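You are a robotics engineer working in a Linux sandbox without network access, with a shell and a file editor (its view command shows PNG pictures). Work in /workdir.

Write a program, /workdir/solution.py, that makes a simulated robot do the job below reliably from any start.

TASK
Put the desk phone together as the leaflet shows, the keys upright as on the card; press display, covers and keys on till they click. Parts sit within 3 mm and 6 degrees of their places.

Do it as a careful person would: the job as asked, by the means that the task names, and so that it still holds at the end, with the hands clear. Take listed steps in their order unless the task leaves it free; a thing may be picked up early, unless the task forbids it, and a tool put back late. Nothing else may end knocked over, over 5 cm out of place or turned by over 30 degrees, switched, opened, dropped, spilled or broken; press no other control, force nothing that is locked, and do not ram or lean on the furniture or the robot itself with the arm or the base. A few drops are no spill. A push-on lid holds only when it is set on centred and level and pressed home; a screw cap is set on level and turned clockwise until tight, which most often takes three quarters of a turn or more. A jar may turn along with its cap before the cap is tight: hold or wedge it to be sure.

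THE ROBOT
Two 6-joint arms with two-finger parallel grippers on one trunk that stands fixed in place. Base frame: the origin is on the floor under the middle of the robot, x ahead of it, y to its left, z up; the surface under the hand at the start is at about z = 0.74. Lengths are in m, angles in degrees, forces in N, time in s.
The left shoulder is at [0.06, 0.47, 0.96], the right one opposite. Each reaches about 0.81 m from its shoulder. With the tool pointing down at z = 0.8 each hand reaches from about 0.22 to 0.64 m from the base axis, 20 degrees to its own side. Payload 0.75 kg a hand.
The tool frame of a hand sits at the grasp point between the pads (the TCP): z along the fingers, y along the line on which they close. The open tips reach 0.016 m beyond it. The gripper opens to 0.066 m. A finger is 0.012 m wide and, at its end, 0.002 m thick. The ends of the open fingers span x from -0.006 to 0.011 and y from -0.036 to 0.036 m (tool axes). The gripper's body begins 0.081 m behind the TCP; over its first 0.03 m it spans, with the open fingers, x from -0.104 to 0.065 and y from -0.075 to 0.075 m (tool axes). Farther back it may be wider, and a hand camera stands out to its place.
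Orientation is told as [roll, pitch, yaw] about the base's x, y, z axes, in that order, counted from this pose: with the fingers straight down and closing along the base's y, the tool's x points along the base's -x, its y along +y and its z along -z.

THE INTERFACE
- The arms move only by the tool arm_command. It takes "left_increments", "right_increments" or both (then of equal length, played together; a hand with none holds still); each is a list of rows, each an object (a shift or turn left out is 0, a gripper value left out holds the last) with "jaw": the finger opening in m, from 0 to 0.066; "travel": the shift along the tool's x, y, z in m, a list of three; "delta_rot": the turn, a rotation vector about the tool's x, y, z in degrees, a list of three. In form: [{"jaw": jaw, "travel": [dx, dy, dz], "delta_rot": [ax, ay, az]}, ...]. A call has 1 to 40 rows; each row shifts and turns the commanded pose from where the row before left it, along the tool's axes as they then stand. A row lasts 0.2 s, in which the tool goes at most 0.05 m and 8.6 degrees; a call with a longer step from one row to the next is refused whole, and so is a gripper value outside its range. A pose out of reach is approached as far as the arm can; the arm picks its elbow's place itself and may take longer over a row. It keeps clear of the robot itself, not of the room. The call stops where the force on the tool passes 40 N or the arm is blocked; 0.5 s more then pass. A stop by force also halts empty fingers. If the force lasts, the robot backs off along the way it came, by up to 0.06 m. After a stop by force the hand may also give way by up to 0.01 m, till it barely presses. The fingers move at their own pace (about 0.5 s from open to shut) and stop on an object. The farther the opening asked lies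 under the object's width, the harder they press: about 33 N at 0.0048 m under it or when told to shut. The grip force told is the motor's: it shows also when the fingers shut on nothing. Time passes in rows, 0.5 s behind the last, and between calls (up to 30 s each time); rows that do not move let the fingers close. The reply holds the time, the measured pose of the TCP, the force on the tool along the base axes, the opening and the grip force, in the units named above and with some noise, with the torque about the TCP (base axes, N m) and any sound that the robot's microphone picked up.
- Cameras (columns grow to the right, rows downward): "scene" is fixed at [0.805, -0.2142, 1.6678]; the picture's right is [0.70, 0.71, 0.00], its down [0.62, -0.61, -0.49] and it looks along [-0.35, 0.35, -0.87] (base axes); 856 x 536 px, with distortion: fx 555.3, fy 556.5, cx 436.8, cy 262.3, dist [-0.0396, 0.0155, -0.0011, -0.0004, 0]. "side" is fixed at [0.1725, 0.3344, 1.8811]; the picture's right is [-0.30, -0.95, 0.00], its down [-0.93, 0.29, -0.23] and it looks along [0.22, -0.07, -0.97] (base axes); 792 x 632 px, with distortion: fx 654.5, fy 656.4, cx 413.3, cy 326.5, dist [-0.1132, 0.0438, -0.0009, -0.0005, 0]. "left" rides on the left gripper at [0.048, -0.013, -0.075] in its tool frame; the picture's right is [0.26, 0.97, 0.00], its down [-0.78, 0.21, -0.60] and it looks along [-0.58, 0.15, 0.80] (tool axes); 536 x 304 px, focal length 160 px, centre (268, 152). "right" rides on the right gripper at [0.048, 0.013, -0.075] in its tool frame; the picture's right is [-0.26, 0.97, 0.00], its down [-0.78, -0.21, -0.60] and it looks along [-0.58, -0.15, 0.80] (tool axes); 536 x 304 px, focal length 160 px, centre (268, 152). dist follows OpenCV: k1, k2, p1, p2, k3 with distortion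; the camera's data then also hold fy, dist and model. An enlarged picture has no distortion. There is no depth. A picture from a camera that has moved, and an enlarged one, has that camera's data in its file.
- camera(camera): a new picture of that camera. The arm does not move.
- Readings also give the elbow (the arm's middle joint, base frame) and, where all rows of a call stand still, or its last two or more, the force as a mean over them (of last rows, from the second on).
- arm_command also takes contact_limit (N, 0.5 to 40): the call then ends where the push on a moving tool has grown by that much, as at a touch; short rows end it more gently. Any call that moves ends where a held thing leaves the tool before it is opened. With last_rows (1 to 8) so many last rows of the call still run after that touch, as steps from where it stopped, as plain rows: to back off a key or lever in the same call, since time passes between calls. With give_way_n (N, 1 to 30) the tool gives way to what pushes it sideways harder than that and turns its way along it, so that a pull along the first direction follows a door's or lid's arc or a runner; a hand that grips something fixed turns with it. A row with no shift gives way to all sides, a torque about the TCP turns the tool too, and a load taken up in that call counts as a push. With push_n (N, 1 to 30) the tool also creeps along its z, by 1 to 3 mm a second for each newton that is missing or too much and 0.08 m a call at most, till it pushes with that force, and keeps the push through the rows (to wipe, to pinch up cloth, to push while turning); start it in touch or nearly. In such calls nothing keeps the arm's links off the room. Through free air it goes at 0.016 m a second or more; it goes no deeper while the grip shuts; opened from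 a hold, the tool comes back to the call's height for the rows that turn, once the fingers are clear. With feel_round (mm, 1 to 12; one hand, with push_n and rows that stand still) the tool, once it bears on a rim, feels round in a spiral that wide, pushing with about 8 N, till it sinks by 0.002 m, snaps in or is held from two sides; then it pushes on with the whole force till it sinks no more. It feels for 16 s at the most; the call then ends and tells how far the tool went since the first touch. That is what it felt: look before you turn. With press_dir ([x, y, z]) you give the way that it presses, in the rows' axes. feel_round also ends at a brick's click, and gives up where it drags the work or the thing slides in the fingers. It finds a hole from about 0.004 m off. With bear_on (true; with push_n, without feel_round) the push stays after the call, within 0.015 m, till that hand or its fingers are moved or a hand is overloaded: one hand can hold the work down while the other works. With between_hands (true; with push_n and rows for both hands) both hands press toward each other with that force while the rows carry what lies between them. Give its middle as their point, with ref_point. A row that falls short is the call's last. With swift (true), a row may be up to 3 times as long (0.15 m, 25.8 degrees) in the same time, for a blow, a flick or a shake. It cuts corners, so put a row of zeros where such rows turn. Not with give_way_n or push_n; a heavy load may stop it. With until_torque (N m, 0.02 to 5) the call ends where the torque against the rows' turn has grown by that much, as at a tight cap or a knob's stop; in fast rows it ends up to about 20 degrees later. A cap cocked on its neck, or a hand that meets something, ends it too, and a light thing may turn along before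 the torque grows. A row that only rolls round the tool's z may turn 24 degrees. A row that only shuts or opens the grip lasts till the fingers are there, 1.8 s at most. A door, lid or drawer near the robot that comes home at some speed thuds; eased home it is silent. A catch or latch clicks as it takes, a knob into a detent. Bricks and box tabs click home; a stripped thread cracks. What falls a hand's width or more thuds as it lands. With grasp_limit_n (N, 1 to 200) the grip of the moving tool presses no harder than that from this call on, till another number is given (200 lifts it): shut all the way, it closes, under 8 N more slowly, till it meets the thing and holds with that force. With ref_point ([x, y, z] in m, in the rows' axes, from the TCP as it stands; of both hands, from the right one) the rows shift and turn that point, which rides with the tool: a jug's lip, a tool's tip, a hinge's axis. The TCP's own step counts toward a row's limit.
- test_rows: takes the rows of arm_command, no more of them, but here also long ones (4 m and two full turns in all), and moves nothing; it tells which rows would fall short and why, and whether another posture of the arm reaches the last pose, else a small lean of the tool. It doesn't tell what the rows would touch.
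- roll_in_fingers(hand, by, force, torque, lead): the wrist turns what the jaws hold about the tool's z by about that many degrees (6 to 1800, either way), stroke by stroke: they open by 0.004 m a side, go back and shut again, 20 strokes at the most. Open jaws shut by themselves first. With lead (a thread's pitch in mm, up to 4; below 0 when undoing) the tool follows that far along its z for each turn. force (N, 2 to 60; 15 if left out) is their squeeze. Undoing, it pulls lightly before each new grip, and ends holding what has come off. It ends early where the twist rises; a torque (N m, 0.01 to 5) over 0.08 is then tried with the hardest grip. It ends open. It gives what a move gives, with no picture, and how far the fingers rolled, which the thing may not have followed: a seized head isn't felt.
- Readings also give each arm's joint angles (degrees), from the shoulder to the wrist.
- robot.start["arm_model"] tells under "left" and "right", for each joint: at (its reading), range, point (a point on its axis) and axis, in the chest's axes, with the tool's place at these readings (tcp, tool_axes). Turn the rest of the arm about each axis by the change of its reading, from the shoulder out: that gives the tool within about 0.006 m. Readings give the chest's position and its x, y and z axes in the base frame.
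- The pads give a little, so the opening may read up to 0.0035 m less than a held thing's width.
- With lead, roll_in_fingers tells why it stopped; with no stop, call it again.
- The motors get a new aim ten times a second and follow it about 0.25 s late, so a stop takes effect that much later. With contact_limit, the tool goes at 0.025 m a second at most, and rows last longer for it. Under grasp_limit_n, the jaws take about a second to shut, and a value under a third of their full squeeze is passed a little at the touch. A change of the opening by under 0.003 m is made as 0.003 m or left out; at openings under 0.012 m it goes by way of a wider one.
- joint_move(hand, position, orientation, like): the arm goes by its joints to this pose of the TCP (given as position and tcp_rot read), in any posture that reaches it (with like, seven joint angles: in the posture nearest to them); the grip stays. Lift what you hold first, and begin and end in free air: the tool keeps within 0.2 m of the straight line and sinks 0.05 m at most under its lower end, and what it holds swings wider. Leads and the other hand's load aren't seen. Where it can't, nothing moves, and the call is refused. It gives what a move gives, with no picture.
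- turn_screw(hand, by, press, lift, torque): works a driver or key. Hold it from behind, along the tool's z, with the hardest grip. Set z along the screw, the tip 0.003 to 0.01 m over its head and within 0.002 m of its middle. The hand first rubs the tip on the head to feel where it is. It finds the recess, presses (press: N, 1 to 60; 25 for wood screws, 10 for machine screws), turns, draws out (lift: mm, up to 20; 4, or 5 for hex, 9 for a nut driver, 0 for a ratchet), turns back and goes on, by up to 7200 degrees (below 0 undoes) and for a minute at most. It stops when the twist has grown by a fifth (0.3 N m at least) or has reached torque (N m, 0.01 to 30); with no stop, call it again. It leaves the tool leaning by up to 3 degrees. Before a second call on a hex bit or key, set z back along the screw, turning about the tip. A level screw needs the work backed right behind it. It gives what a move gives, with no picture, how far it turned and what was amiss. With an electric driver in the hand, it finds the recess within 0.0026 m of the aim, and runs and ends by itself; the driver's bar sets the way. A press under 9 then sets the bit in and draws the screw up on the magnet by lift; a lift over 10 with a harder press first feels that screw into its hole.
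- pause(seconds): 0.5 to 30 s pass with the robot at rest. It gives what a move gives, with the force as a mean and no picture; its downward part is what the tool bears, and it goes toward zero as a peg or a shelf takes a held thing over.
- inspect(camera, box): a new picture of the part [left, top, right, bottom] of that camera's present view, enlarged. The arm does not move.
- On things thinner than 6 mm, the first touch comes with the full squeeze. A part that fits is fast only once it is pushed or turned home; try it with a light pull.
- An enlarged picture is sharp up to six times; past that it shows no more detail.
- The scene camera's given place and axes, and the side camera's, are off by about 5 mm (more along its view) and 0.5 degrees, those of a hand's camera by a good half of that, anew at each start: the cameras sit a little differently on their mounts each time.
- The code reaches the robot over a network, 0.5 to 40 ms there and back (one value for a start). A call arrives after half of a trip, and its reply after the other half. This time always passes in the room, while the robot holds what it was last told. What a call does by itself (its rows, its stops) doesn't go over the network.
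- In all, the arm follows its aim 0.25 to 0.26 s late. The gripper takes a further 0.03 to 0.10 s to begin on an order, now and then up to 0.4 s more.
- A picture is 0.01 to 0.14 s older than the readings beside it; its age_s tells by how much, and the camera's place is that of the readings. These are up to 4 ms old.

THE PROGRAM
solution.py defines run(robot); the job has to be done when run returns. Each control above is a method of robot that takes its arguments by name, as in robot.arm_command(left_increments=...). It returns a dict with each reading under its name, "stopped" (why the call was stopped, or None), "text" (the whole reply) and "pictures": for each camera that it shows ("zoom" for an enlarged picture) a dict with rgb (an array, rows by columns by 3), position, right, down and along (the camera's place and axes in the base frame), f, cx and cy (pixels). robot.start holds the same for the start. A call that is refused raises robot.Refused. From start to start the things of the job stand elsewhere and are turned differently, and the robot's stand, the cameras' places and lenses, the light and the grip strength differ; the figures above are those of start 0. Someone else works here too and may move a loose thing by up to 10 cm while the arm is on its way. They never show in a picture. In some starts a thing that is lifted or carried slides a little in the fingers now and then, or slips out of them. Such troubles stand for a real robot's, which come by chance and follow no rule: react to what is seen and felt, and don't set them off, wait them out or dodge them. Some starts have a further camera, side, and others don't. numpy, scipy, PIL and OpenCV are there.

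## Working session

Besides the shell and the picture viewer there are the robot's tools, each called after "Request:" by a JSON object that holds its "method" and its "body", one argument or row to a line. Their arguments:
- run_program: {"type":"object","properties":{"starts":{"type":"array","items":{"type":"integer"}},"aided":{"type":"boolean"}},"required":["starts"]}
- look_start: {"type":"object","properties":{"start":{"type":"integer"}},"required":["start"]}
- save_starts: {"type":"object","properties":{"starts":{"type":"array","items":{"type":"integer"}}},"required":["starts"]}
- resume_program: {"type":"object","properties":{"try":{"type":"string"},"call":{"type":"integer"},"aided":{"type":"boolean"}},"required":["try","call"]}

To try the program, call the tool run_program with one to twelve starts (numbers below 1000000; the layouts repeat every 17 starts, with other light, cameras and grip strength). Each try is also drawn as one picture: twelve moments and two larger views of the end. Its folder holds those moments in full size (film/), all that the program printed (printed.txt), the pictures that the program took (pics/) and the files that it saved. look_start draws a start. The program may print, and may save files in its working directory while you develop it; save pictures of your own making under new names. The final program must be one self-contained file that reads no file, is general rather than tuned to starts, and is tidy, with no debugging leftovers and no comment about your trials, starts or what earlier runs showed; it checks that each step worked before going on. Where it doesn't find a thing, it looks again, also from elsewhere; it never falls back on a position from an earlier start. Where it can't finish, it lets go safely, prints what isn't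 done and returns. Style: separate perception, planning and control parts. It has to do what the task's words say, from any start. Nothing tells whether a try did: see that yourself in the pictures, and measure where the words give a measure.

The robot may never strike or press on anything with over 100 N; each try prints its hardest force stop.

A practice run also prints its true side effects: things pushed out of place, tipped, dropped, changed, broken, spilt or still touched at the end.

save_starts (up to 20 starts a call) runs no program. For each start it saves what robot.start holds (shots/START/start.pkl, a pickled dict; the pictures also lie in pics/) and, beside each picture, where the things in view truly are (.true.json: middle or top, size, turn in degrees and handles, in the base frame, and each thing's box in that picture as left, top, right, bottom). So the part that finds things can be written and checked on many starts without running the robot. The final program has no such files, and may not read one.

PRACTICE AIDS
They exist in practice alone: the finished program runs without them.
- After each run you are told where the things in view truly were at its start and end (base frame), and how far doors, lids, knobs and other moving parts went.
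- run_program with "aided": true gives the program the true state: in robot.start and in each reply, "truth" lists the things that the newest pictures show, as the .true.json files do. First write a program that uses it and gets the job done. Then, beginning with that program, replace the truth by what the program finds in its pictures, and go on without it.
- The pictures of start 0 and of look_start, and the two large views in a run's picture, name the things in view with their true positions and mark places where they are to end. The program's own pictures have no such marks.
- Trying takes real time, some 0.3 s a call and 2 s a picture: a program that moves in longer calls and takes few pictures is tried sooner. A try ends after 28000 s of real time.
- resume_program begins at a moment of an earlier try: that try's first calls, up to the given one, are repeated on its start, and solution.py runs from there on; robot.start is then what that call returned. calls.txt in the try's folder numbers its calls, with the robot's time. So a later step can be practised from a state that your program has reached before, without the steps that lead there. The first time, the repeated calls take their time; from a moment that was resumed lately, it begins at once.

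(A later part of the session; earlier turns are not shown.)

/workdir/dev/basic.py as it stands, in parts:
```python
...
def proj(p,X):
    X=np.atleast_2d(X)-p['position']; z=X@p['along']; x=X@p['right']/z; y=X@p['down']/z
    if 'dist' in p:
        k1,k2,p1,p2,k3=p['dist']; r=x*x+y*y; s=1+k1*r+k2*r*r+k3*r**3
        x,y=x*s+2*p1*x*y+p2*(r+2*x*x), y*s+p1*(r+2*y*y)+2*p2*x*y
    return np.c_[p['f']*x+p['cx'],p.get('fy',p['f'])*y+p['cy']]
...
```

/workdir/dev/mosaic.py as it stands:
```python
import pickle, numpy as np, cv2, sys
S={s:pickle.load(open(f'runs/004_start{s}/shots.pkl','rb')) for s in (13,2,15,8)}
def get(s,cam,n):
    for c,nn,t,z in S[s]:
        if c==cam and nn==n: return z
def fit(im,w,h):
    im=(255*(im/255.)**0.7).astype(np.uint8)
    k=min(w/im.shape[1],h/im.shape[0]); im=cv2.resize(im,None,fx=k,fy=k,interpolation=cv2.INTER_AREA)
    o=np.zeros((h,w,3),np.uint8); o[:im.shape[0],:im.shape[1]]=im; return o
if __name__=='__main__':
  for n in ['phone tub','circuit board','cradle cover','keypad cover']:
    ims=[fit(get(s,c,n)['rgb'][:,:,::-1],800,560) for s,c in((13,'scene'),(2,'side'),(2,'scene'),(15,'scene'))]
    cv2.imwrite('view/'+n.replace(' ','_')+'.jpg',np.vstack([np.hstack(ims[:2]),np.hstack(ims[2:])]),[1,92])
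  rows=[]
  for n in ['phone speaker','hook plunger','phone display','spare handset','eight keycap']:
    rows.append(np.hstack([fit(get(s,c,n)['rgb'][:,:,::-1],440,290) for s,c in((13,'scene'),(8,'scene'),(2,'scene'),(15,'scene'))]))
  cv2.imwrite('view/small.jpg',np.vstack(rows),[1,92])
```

View /workdir/view/phone_tub.jpg

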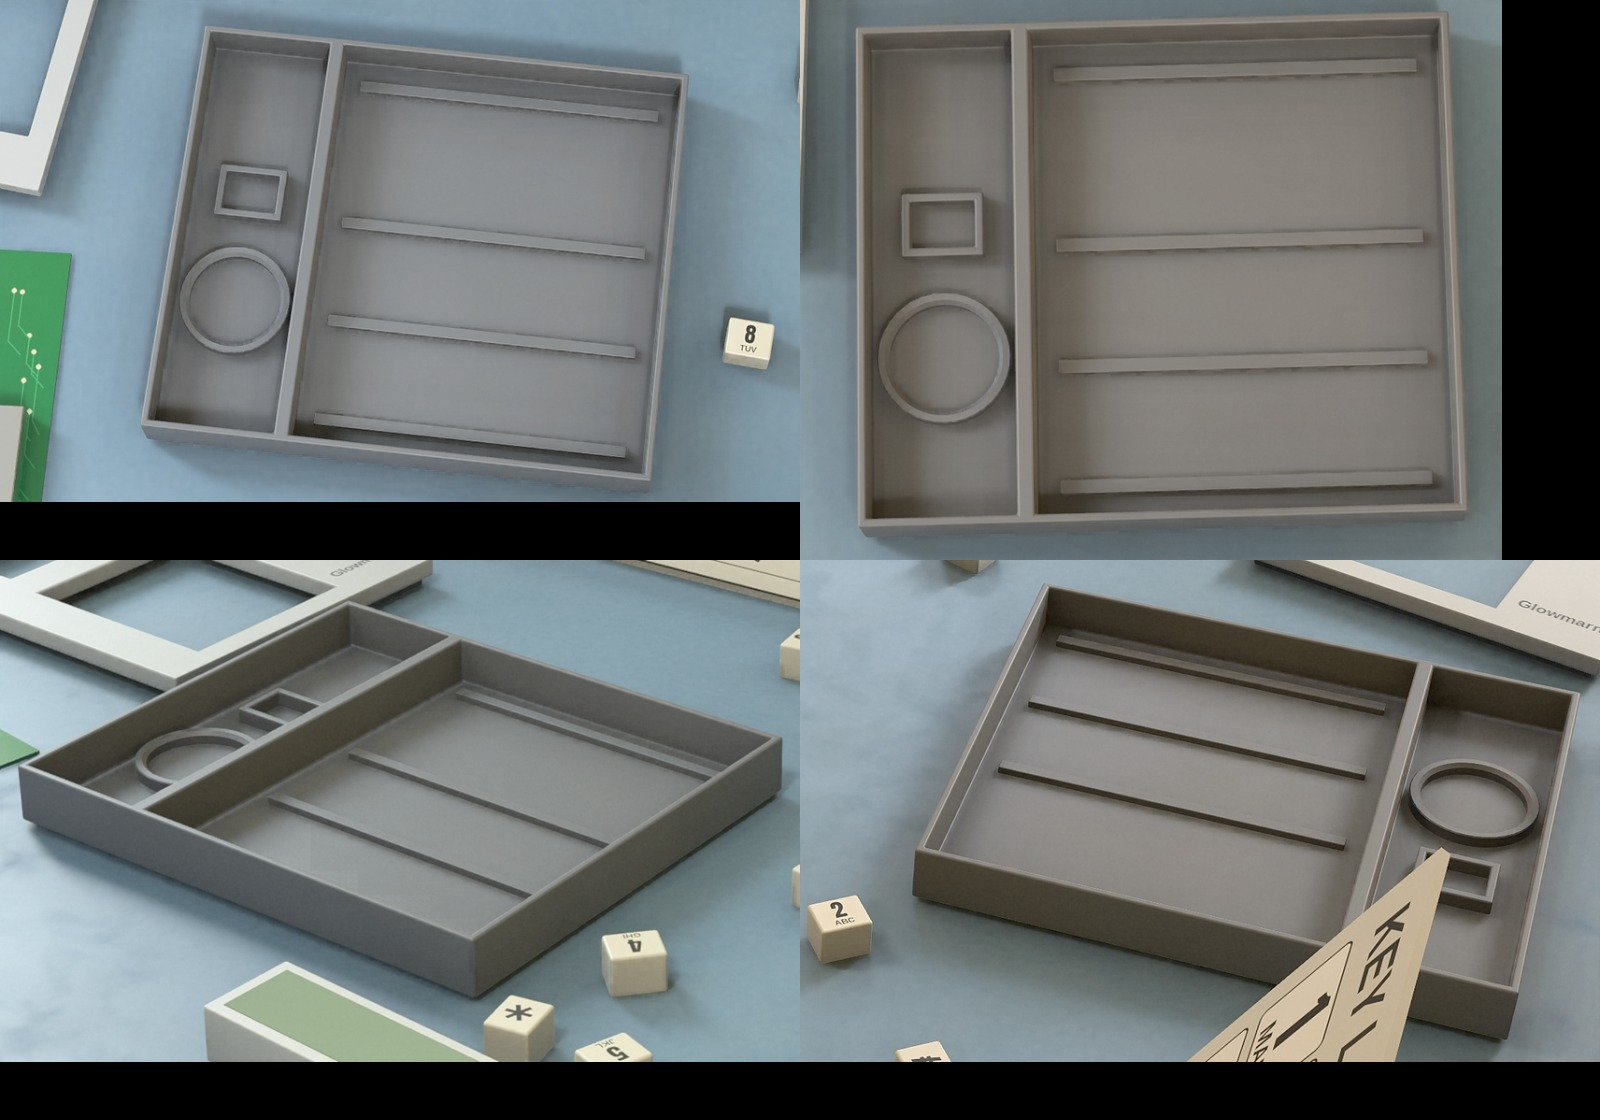

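View /workdir/view/circuit_board.jpg

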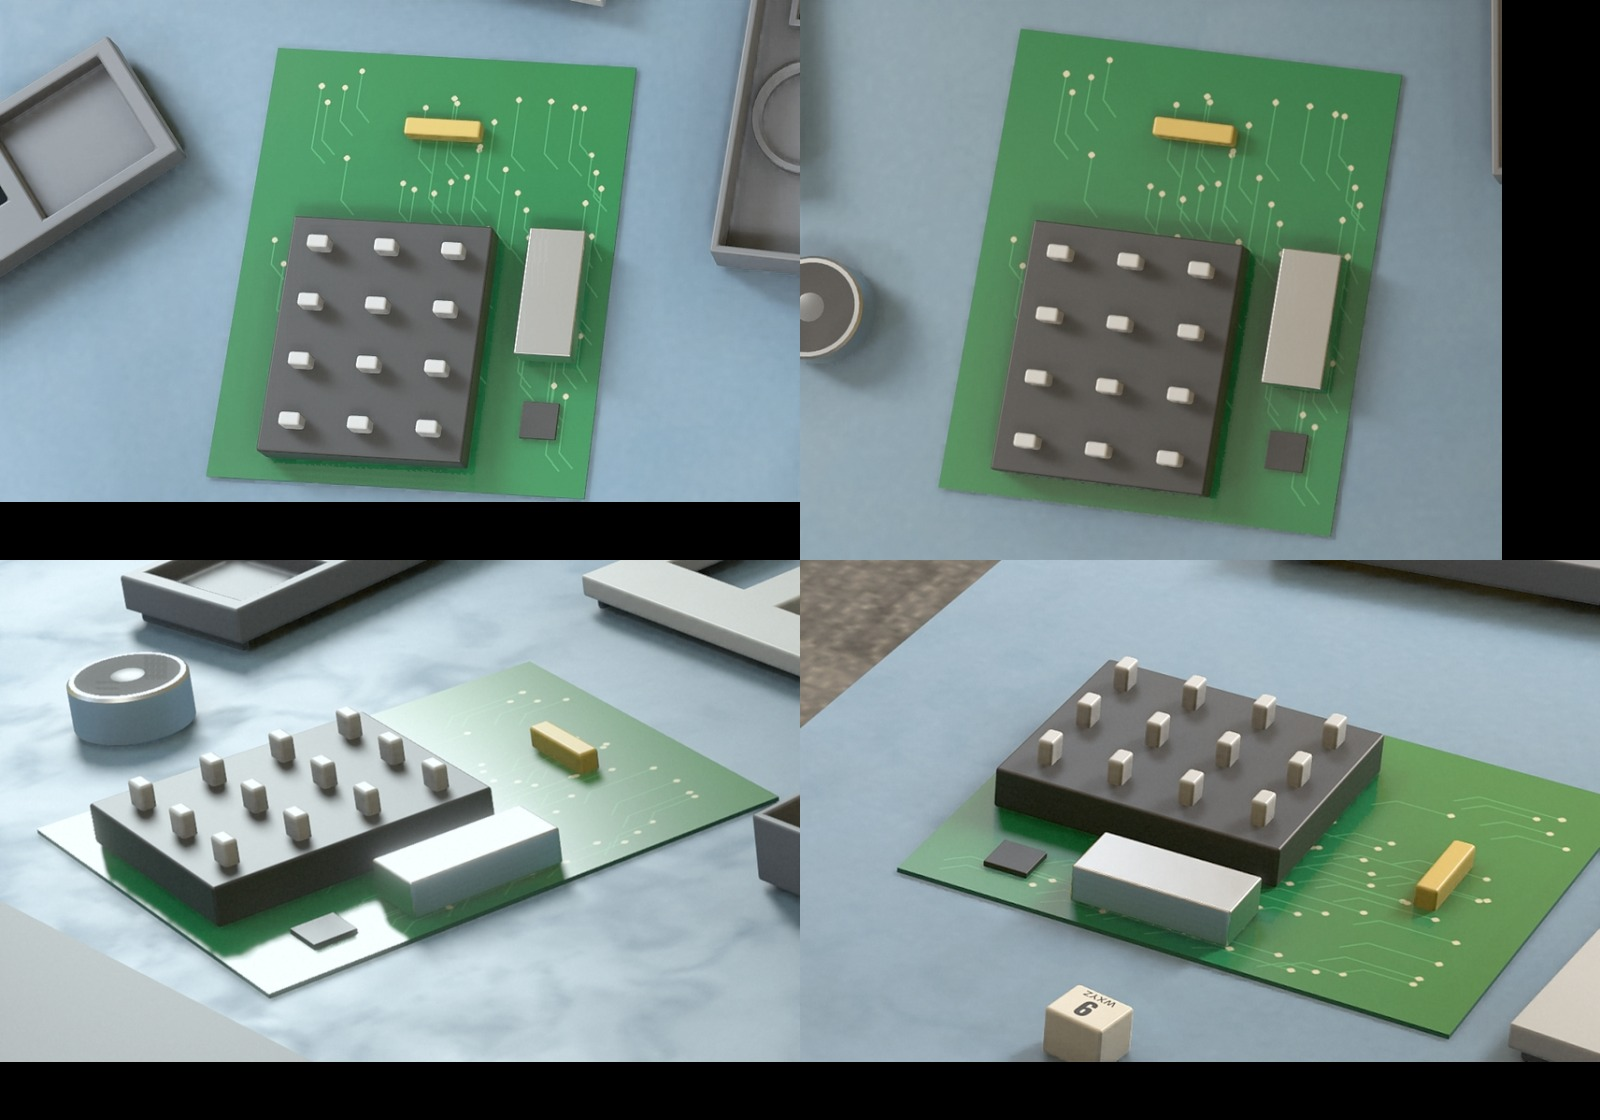

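View /workdir/view/cradle_cover.jpg

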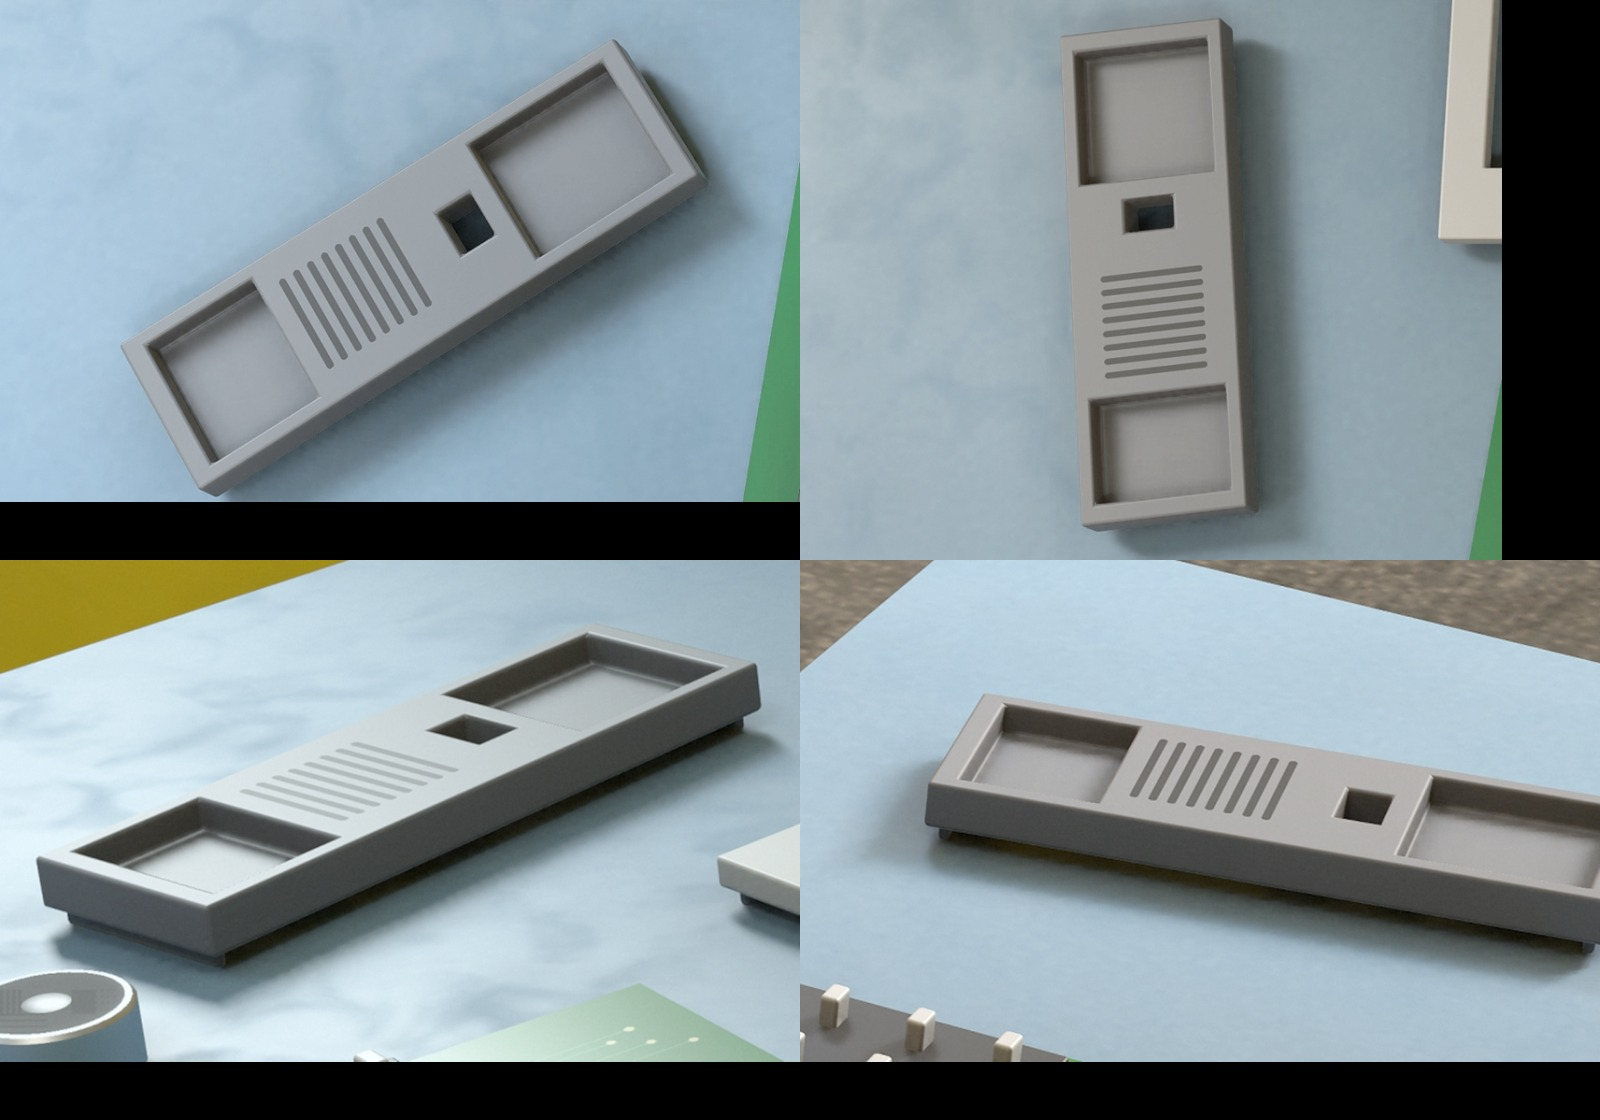

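View /workdir/view/keypad_cover.jpg

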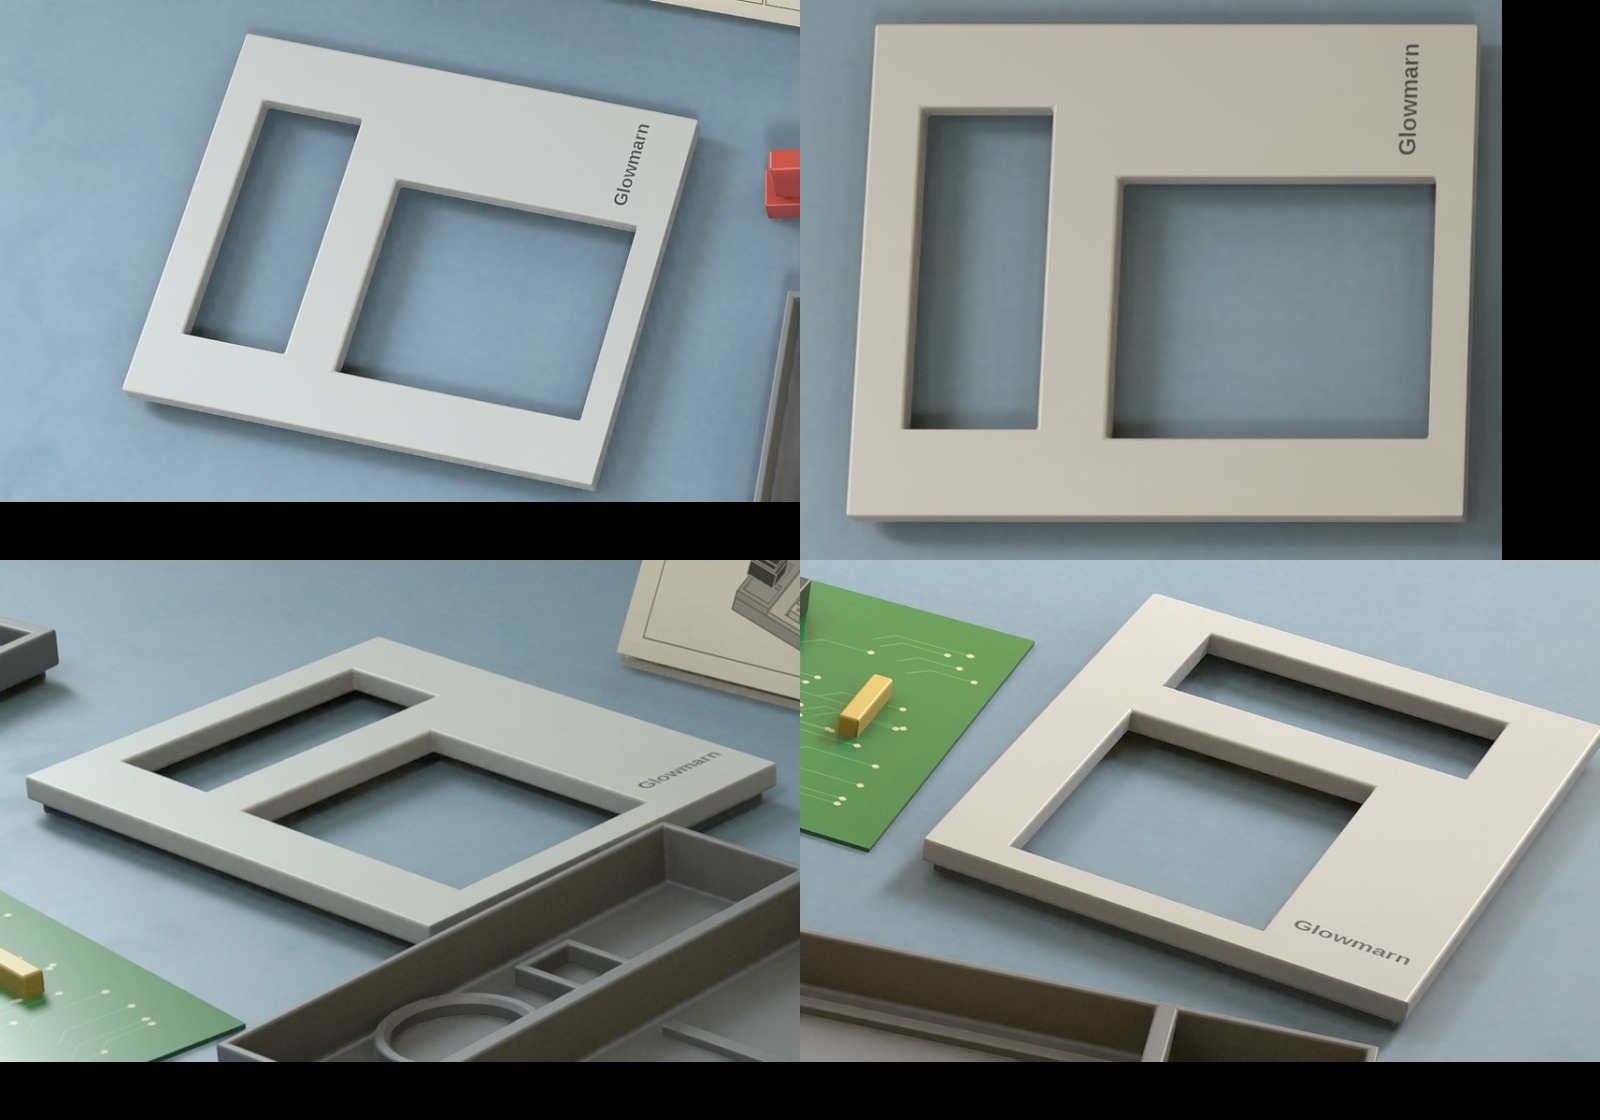

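View /workdir/view/small.jpg

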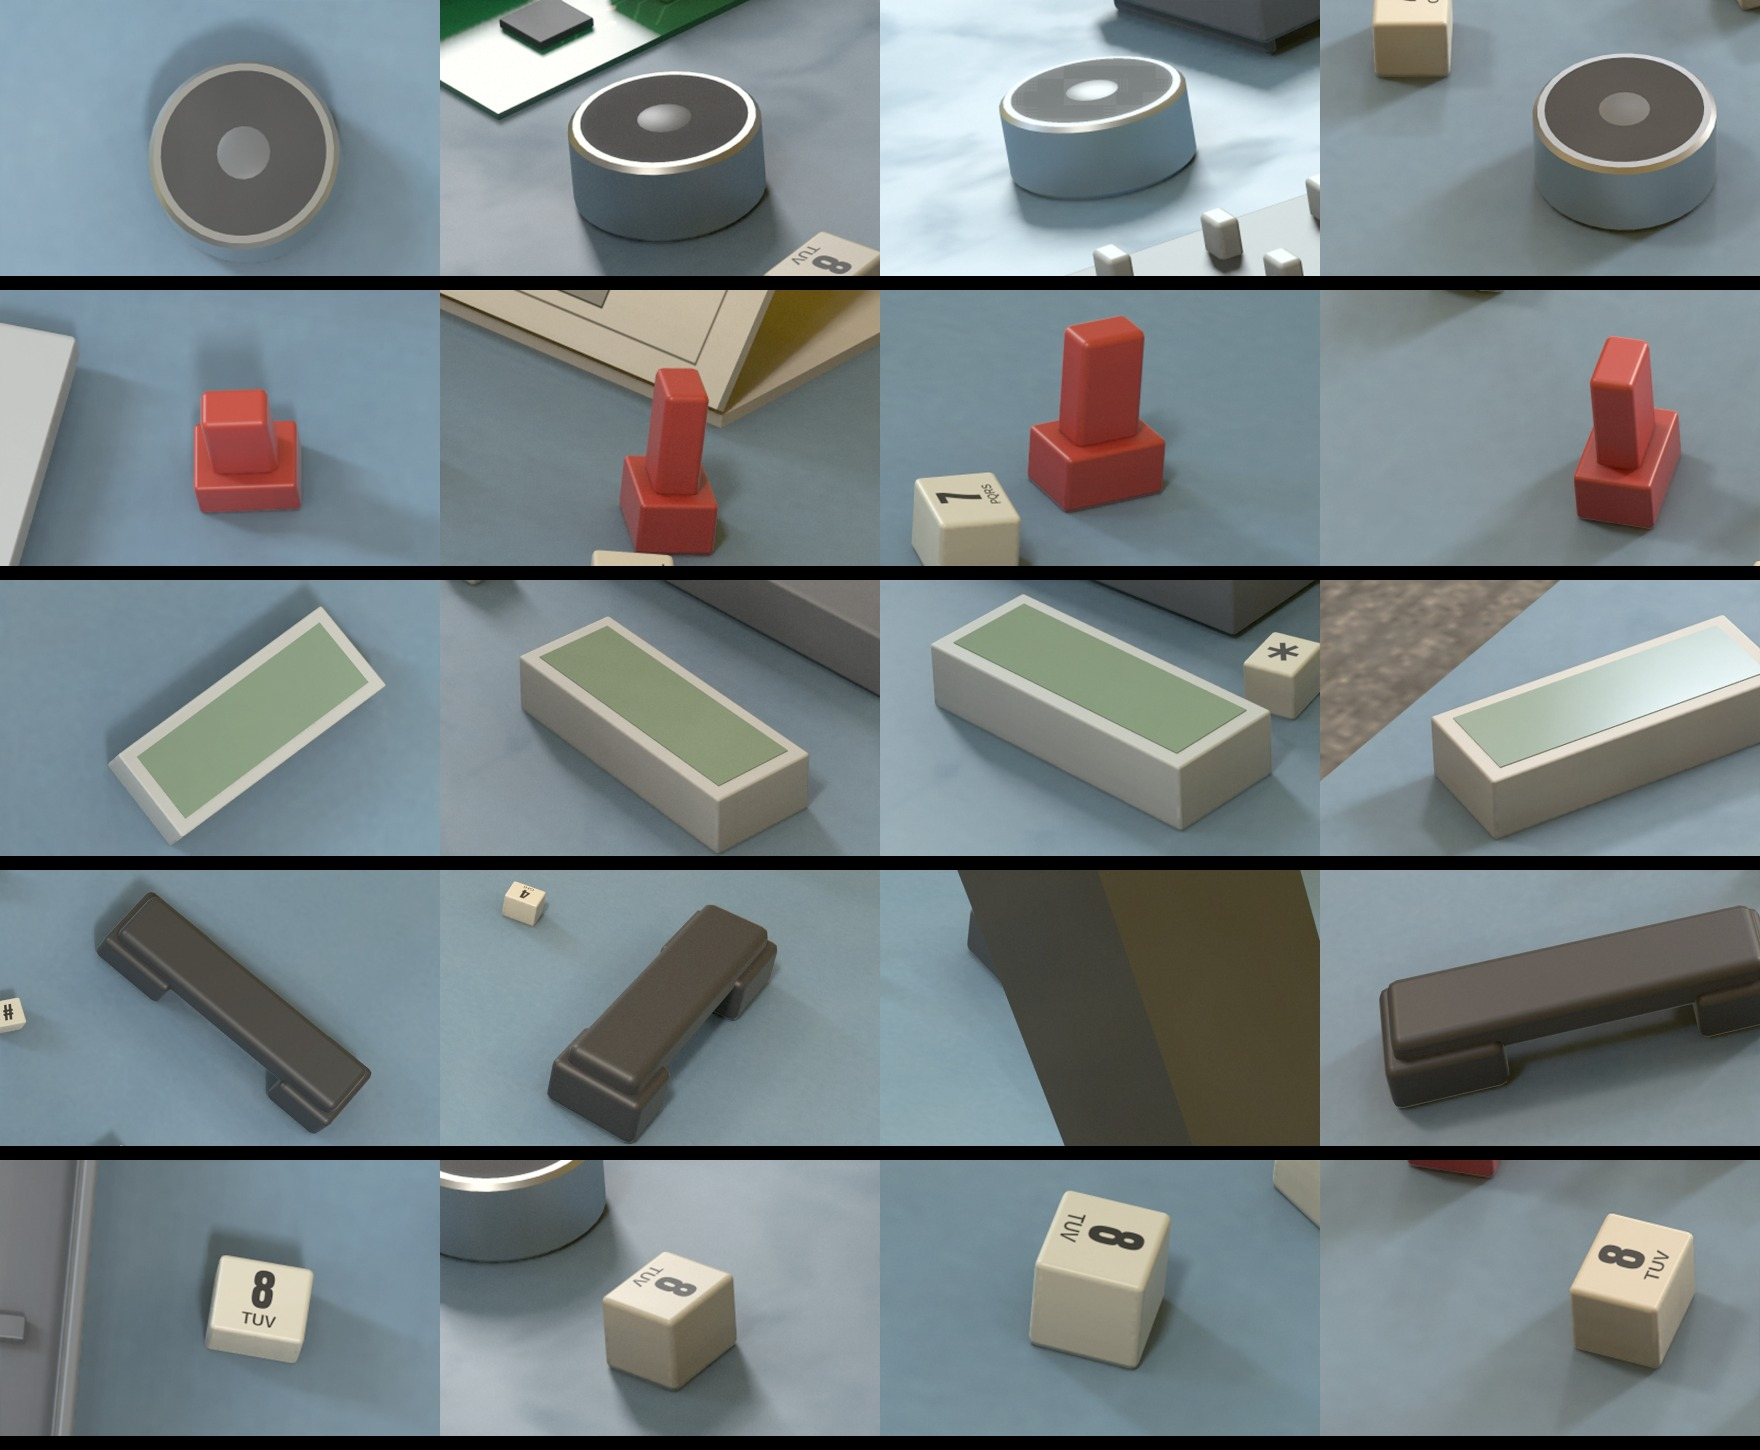

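```bash
cd /workdir; cat > dev/reach.py <<'EOF'
import pickle, json, glob, numpy as np
for s in range(17):
    th={}
    for f in glob.glob(f'shots/{s}/pics/*.true.json'):
        for t in json.load(open(f))['things']: th[t['name']]=t
    d=lambda t,sg:np.hypot(t['centre'][0]-.06,t['centre'][1]-sg*.47)
    o=' '.join(f"{n.split()[-1][:4] if 'cover' not in n else n[:4]}:{d(t,1):.2f}"+(f"/{d(t,-1):.2f}" if d(t,1)>.6 else '') for n,t in th.items() if 'keycap' not in n)
    k=sorted((d(t,1),d(t,-1)) for n,t in th.items() if 'keycap' in n)
    print(s,o,'| keys',' '.join(f'{a:.2f}'+(f'/{b:.2f}' if a>.6 else '') for a,b in k))
for s in (0,5):
    m=pickle.load(open(f'shots/{s}/start.pkl','rb'))['arm_model']
    for side in m:
        P=np.array(m[side]['point']); 
        print(side,np.linalg.norm(P[3]-P[1]),np.linalg.norm(P[5]-P[3]),np.linalg.norm(np.array(m[side]['tcp'])-P[5]), m[side]['at'], np.degrees(np.arctan2(np.hypot(*(P[3]-P[1])[:2]),(P[3]-P[1])[2])), np.degrees(np.arctan2(np.hypot(*(P[5]-P[3])[:2]),(P[5]-P[3])[2])), np.degrees(np.arctan2(*(P[5]-P[1])[[1,0]])))
EOF
python3 dev/reach.py
```

```text
0 tub:0.47 boar:0.27 spea:0.30 plun:0.63/0.48 hand:0.83/0.59 disp:0.36 crad:0.32 keyp:0.48 | keys 0.42 0.56 0.58 0.61/0.84 0.61/0.62 0.63/0.80 0.65/0.75 0.68/0.55
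1 tub:0.44 boar:0.30 spea:0.60/0.72 plun:0.54 hand:0.75/0.53 disp:0.41 crad:0.38 keyp:0.49 | keys 0.35 0.36 0.42 0.54 0.54 0.57 0.66/0.83 0.66/0.60
2 tub:0.53 boar:0.32 spea:0.31 plun:0.76/0.69 hand:0.87/0.63 disp:0.50 crad:0.45 keyp:0.53 | keys 0.55 0.58 0.59 0.60/0.52 0.66/0.49 0.66/0.67 0.73/0.66 0.76/0.42
3 tub:0.50 boar:0.33 spea:0.37 plun:0.63/0.43 hand:0.83/0.54 disp:0.59 crad:0.38 keyp:0.56 | keys 0.31 0.51 0.56 0.58 0.65/0.83 0.67/0.70 0.69/0.58 0.74/0.68
4 tub:0.42 boar:0.28 spea:0.26 plun:0.30 hand:0.69/0.70 disp:0.38 crad:0.37 keyp:0.51 | keys 0.45 0.54 0.56 0.57 0.58 0.61/0.60 0.62/0.82 0.67/0.63
5 tub:0.45 boar:0.30 spea:0.51 plun:0.28 hand:0.82/0.44 disp:0.42 crad:0.40 keyp:0.52 | keys 0.30 0.33 0.44 0.49 0.61/0.83 0.62/0.40 0.64/0.72 0.69/0.82
6 tub:0.46 boar:0.27 spea:0.28 plun:0.39 hand:0.69/0.38 disp:0.67/0.52 crad:0.37 keyp:0.51 | keys 0.43 0.57 0.61/0.92 0.65/0.64 0.75/0.73 0.76/0.41 0.77/0.61 0.82/0.63
7 tub:0.59 boar:0.40 spea:0.66/0.52 plun:0.60 hand:0.85/0.47 disp:0.61/0.46 crad:0.31 keyp:0.58 | keys 0.40 0.51 0.55 0.71/0.85 0.80/0.59 0.82/0.29 0.92/0.66 0.96/0.51
8 tub:0.53 boar:0.34 spea:0.32 plun:0.73/0.83 hand:0.80/0.44 disp:0.47 crad:0.40 keyp:0.56 | keys 0.35 0.40 0.52 0.59 0.63/0.48 0.69/0.87 0.71/0.78 0.74/0.63
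9 tub:0.47 boar:0.27 spea:0.34 plun:0.31 hand:0.69/0.75 disp:0.71/0.38 crad:0.26 keyp:0.50 | keys 0.48 0.54 0.59 0.60 0.61/0.51 0.67/0.46 0.68/0.55 0.73/0.58
10 tub:0.56 boar:0.34 spea:0.40 plun:0.49 hand:0.82/0.35 disp:0.57 crad:0.29 keyp:0.54 | keys 0.34 0.65/0.53 0.65/0.48 0.68/0.35 0.72/0.52 0.79/0.69 0.87/0.59 0.91/0.54
11 tub:0.54 boar:0.33 spea:0.44 plun:0.62/0.94 hand:0.76/0.41 disp:0.49 crad:0.40 keyp:0.53 | keys 0.36 0.63/0.60 0.63/0.47 0.68/0.58 0.71/0.53 0.72/0.62 0.76/0.70 0.78/0.58
12 tub:0.54 boar:0.32 spea:0.31 plun:0.27 hand:0.76/0.48 disp:0.42 crad:0.41 keyp:0.57 | keys 0.51 0.58 0.60/0.49 0.61/0.77 0.64/0.75 0.65/0.61 0.66/0.96 0.84/0.68
13 tub:0.48 boar:0.35 spea:0.31 plun:0.59 hand:0.75/0.61 disp:0.60 crad:0.41 keyp:0.55 | keys 0.37 0.44 0.47 0.52 0.62/1.03 0.63/0.76 0.64/0.84 0.64/0.68
14 tub:0.49 boar:0.33 spea:0.54 plun:0.48 hand:0.70/0.45 disp:0.41 crad:0.45 keyp:0.54 | keys 0.26 0.50 0.56 0.61/0.74 0.63/0.67 0.63/0.97 0.63/1.05 0.67/0.56
15 tub:0.61/0.82 boar:0.36 spea:0.60/0.57 plun:0.72/0.48 hand:0.86/0.43 disp:0.45 crad:0.38 keyp:0.54 | keys 0.54 0.66/0.46 0.68/0.59 0.70/0.66 0.71/0.54 0.72/0.61 0.77/0.51 0.78/0.55
16 tub:0.47 boar:0.32 spea:0.28 plun:0.36 hand:0.71/0.53 disp:0.36 crad:0.41 keyp:0.54 | keys 0.46 0.50 0.51 0.54 0.56 0.61/0.83 0.68/0.72 0.70/0.90
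left 0.3058667193403035 0.29997941596049554 0.1997141457183241 [20.41, 7.65, 0.0, 86.2, 0.0, 86.83, 20.28] 18.88613021514348 93.86110226497392 -20.409569301797216
right 0.305845287686438 0.30004283027594575 0.19971301910491462 [54.88, 30.78, 0.0, 61.52, 0.05, 88.37, 54.75] 41.99645629410586 92.31122664696748 54.879568388601676
left 0.30587244073306114 0.29993392605705677 0.1997146714690736 [39.94, 4.57, 0.0, 83.21, 0.03, 92.92, 39.83] 15.81098046224415 87.78352235140036 -39.937716754481094
right 0.305854524243144 0.2999424111392052 0.19972345881242892 [62.03, 29.23, 0.0, 45.32, 0.19, 106.34, 61.9] 40.46352832989143 74.53094626641936 62.02636315151038
```

```bash
cd /workdir; cat > dev/rect.py <<'EOF'
import sys; sys.path.insert(0,'dev')
from basic import *
from mosaic import S
def rect(s,cam,n,z,half,k):
    for c,nn,t,p in S[s]:
        if c==cam and nn==n: break
    xs=np.arange(-half[0],half[0],1/k); ys=np.arange(half[1],-half[1],-1/k)
    X,Y=np.meshgrid(xs,ys); P=np.c_[X.ravel(),Y.ravel(),np.full(X.size,z)]/1000
    W=Rot.from_euler('z',t['yaw'],degrees=True).apply(P)+[*t['centre'][:2],0.74]
    uv=proj(p,W).astype(np.float32)
    im=cv2.remap(p['rgb'][:,:,::-1],uv[:,0].reshape(X.shape),uv[:,1].reshape(X.shape),cv2.INTER_LINEAR)
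    return (255*(im/255.)**0.7).astype(np.uint8)
a=rect(2,'side','phone tub',8,(120,100),3); b=rect(2,'side','circuit board',12,(120,100),3)
c=rect(2,'side','keypad cover',13,(120,100),3); d=np.hstack([rect(2,'side','cradle cover',18,(40,100),3),rect(13,'scene','spare handset',18,(40,100),3),rect(2,'side','spare handset',18,(40,100),3)])
cv2.imwrite('view/rect.jpg',np.vstack([np.hstack([a,b]),np.hstack([c,d])]),[1,92])
EOF
python3 dev/rect.py
```

```text
(no output)
```

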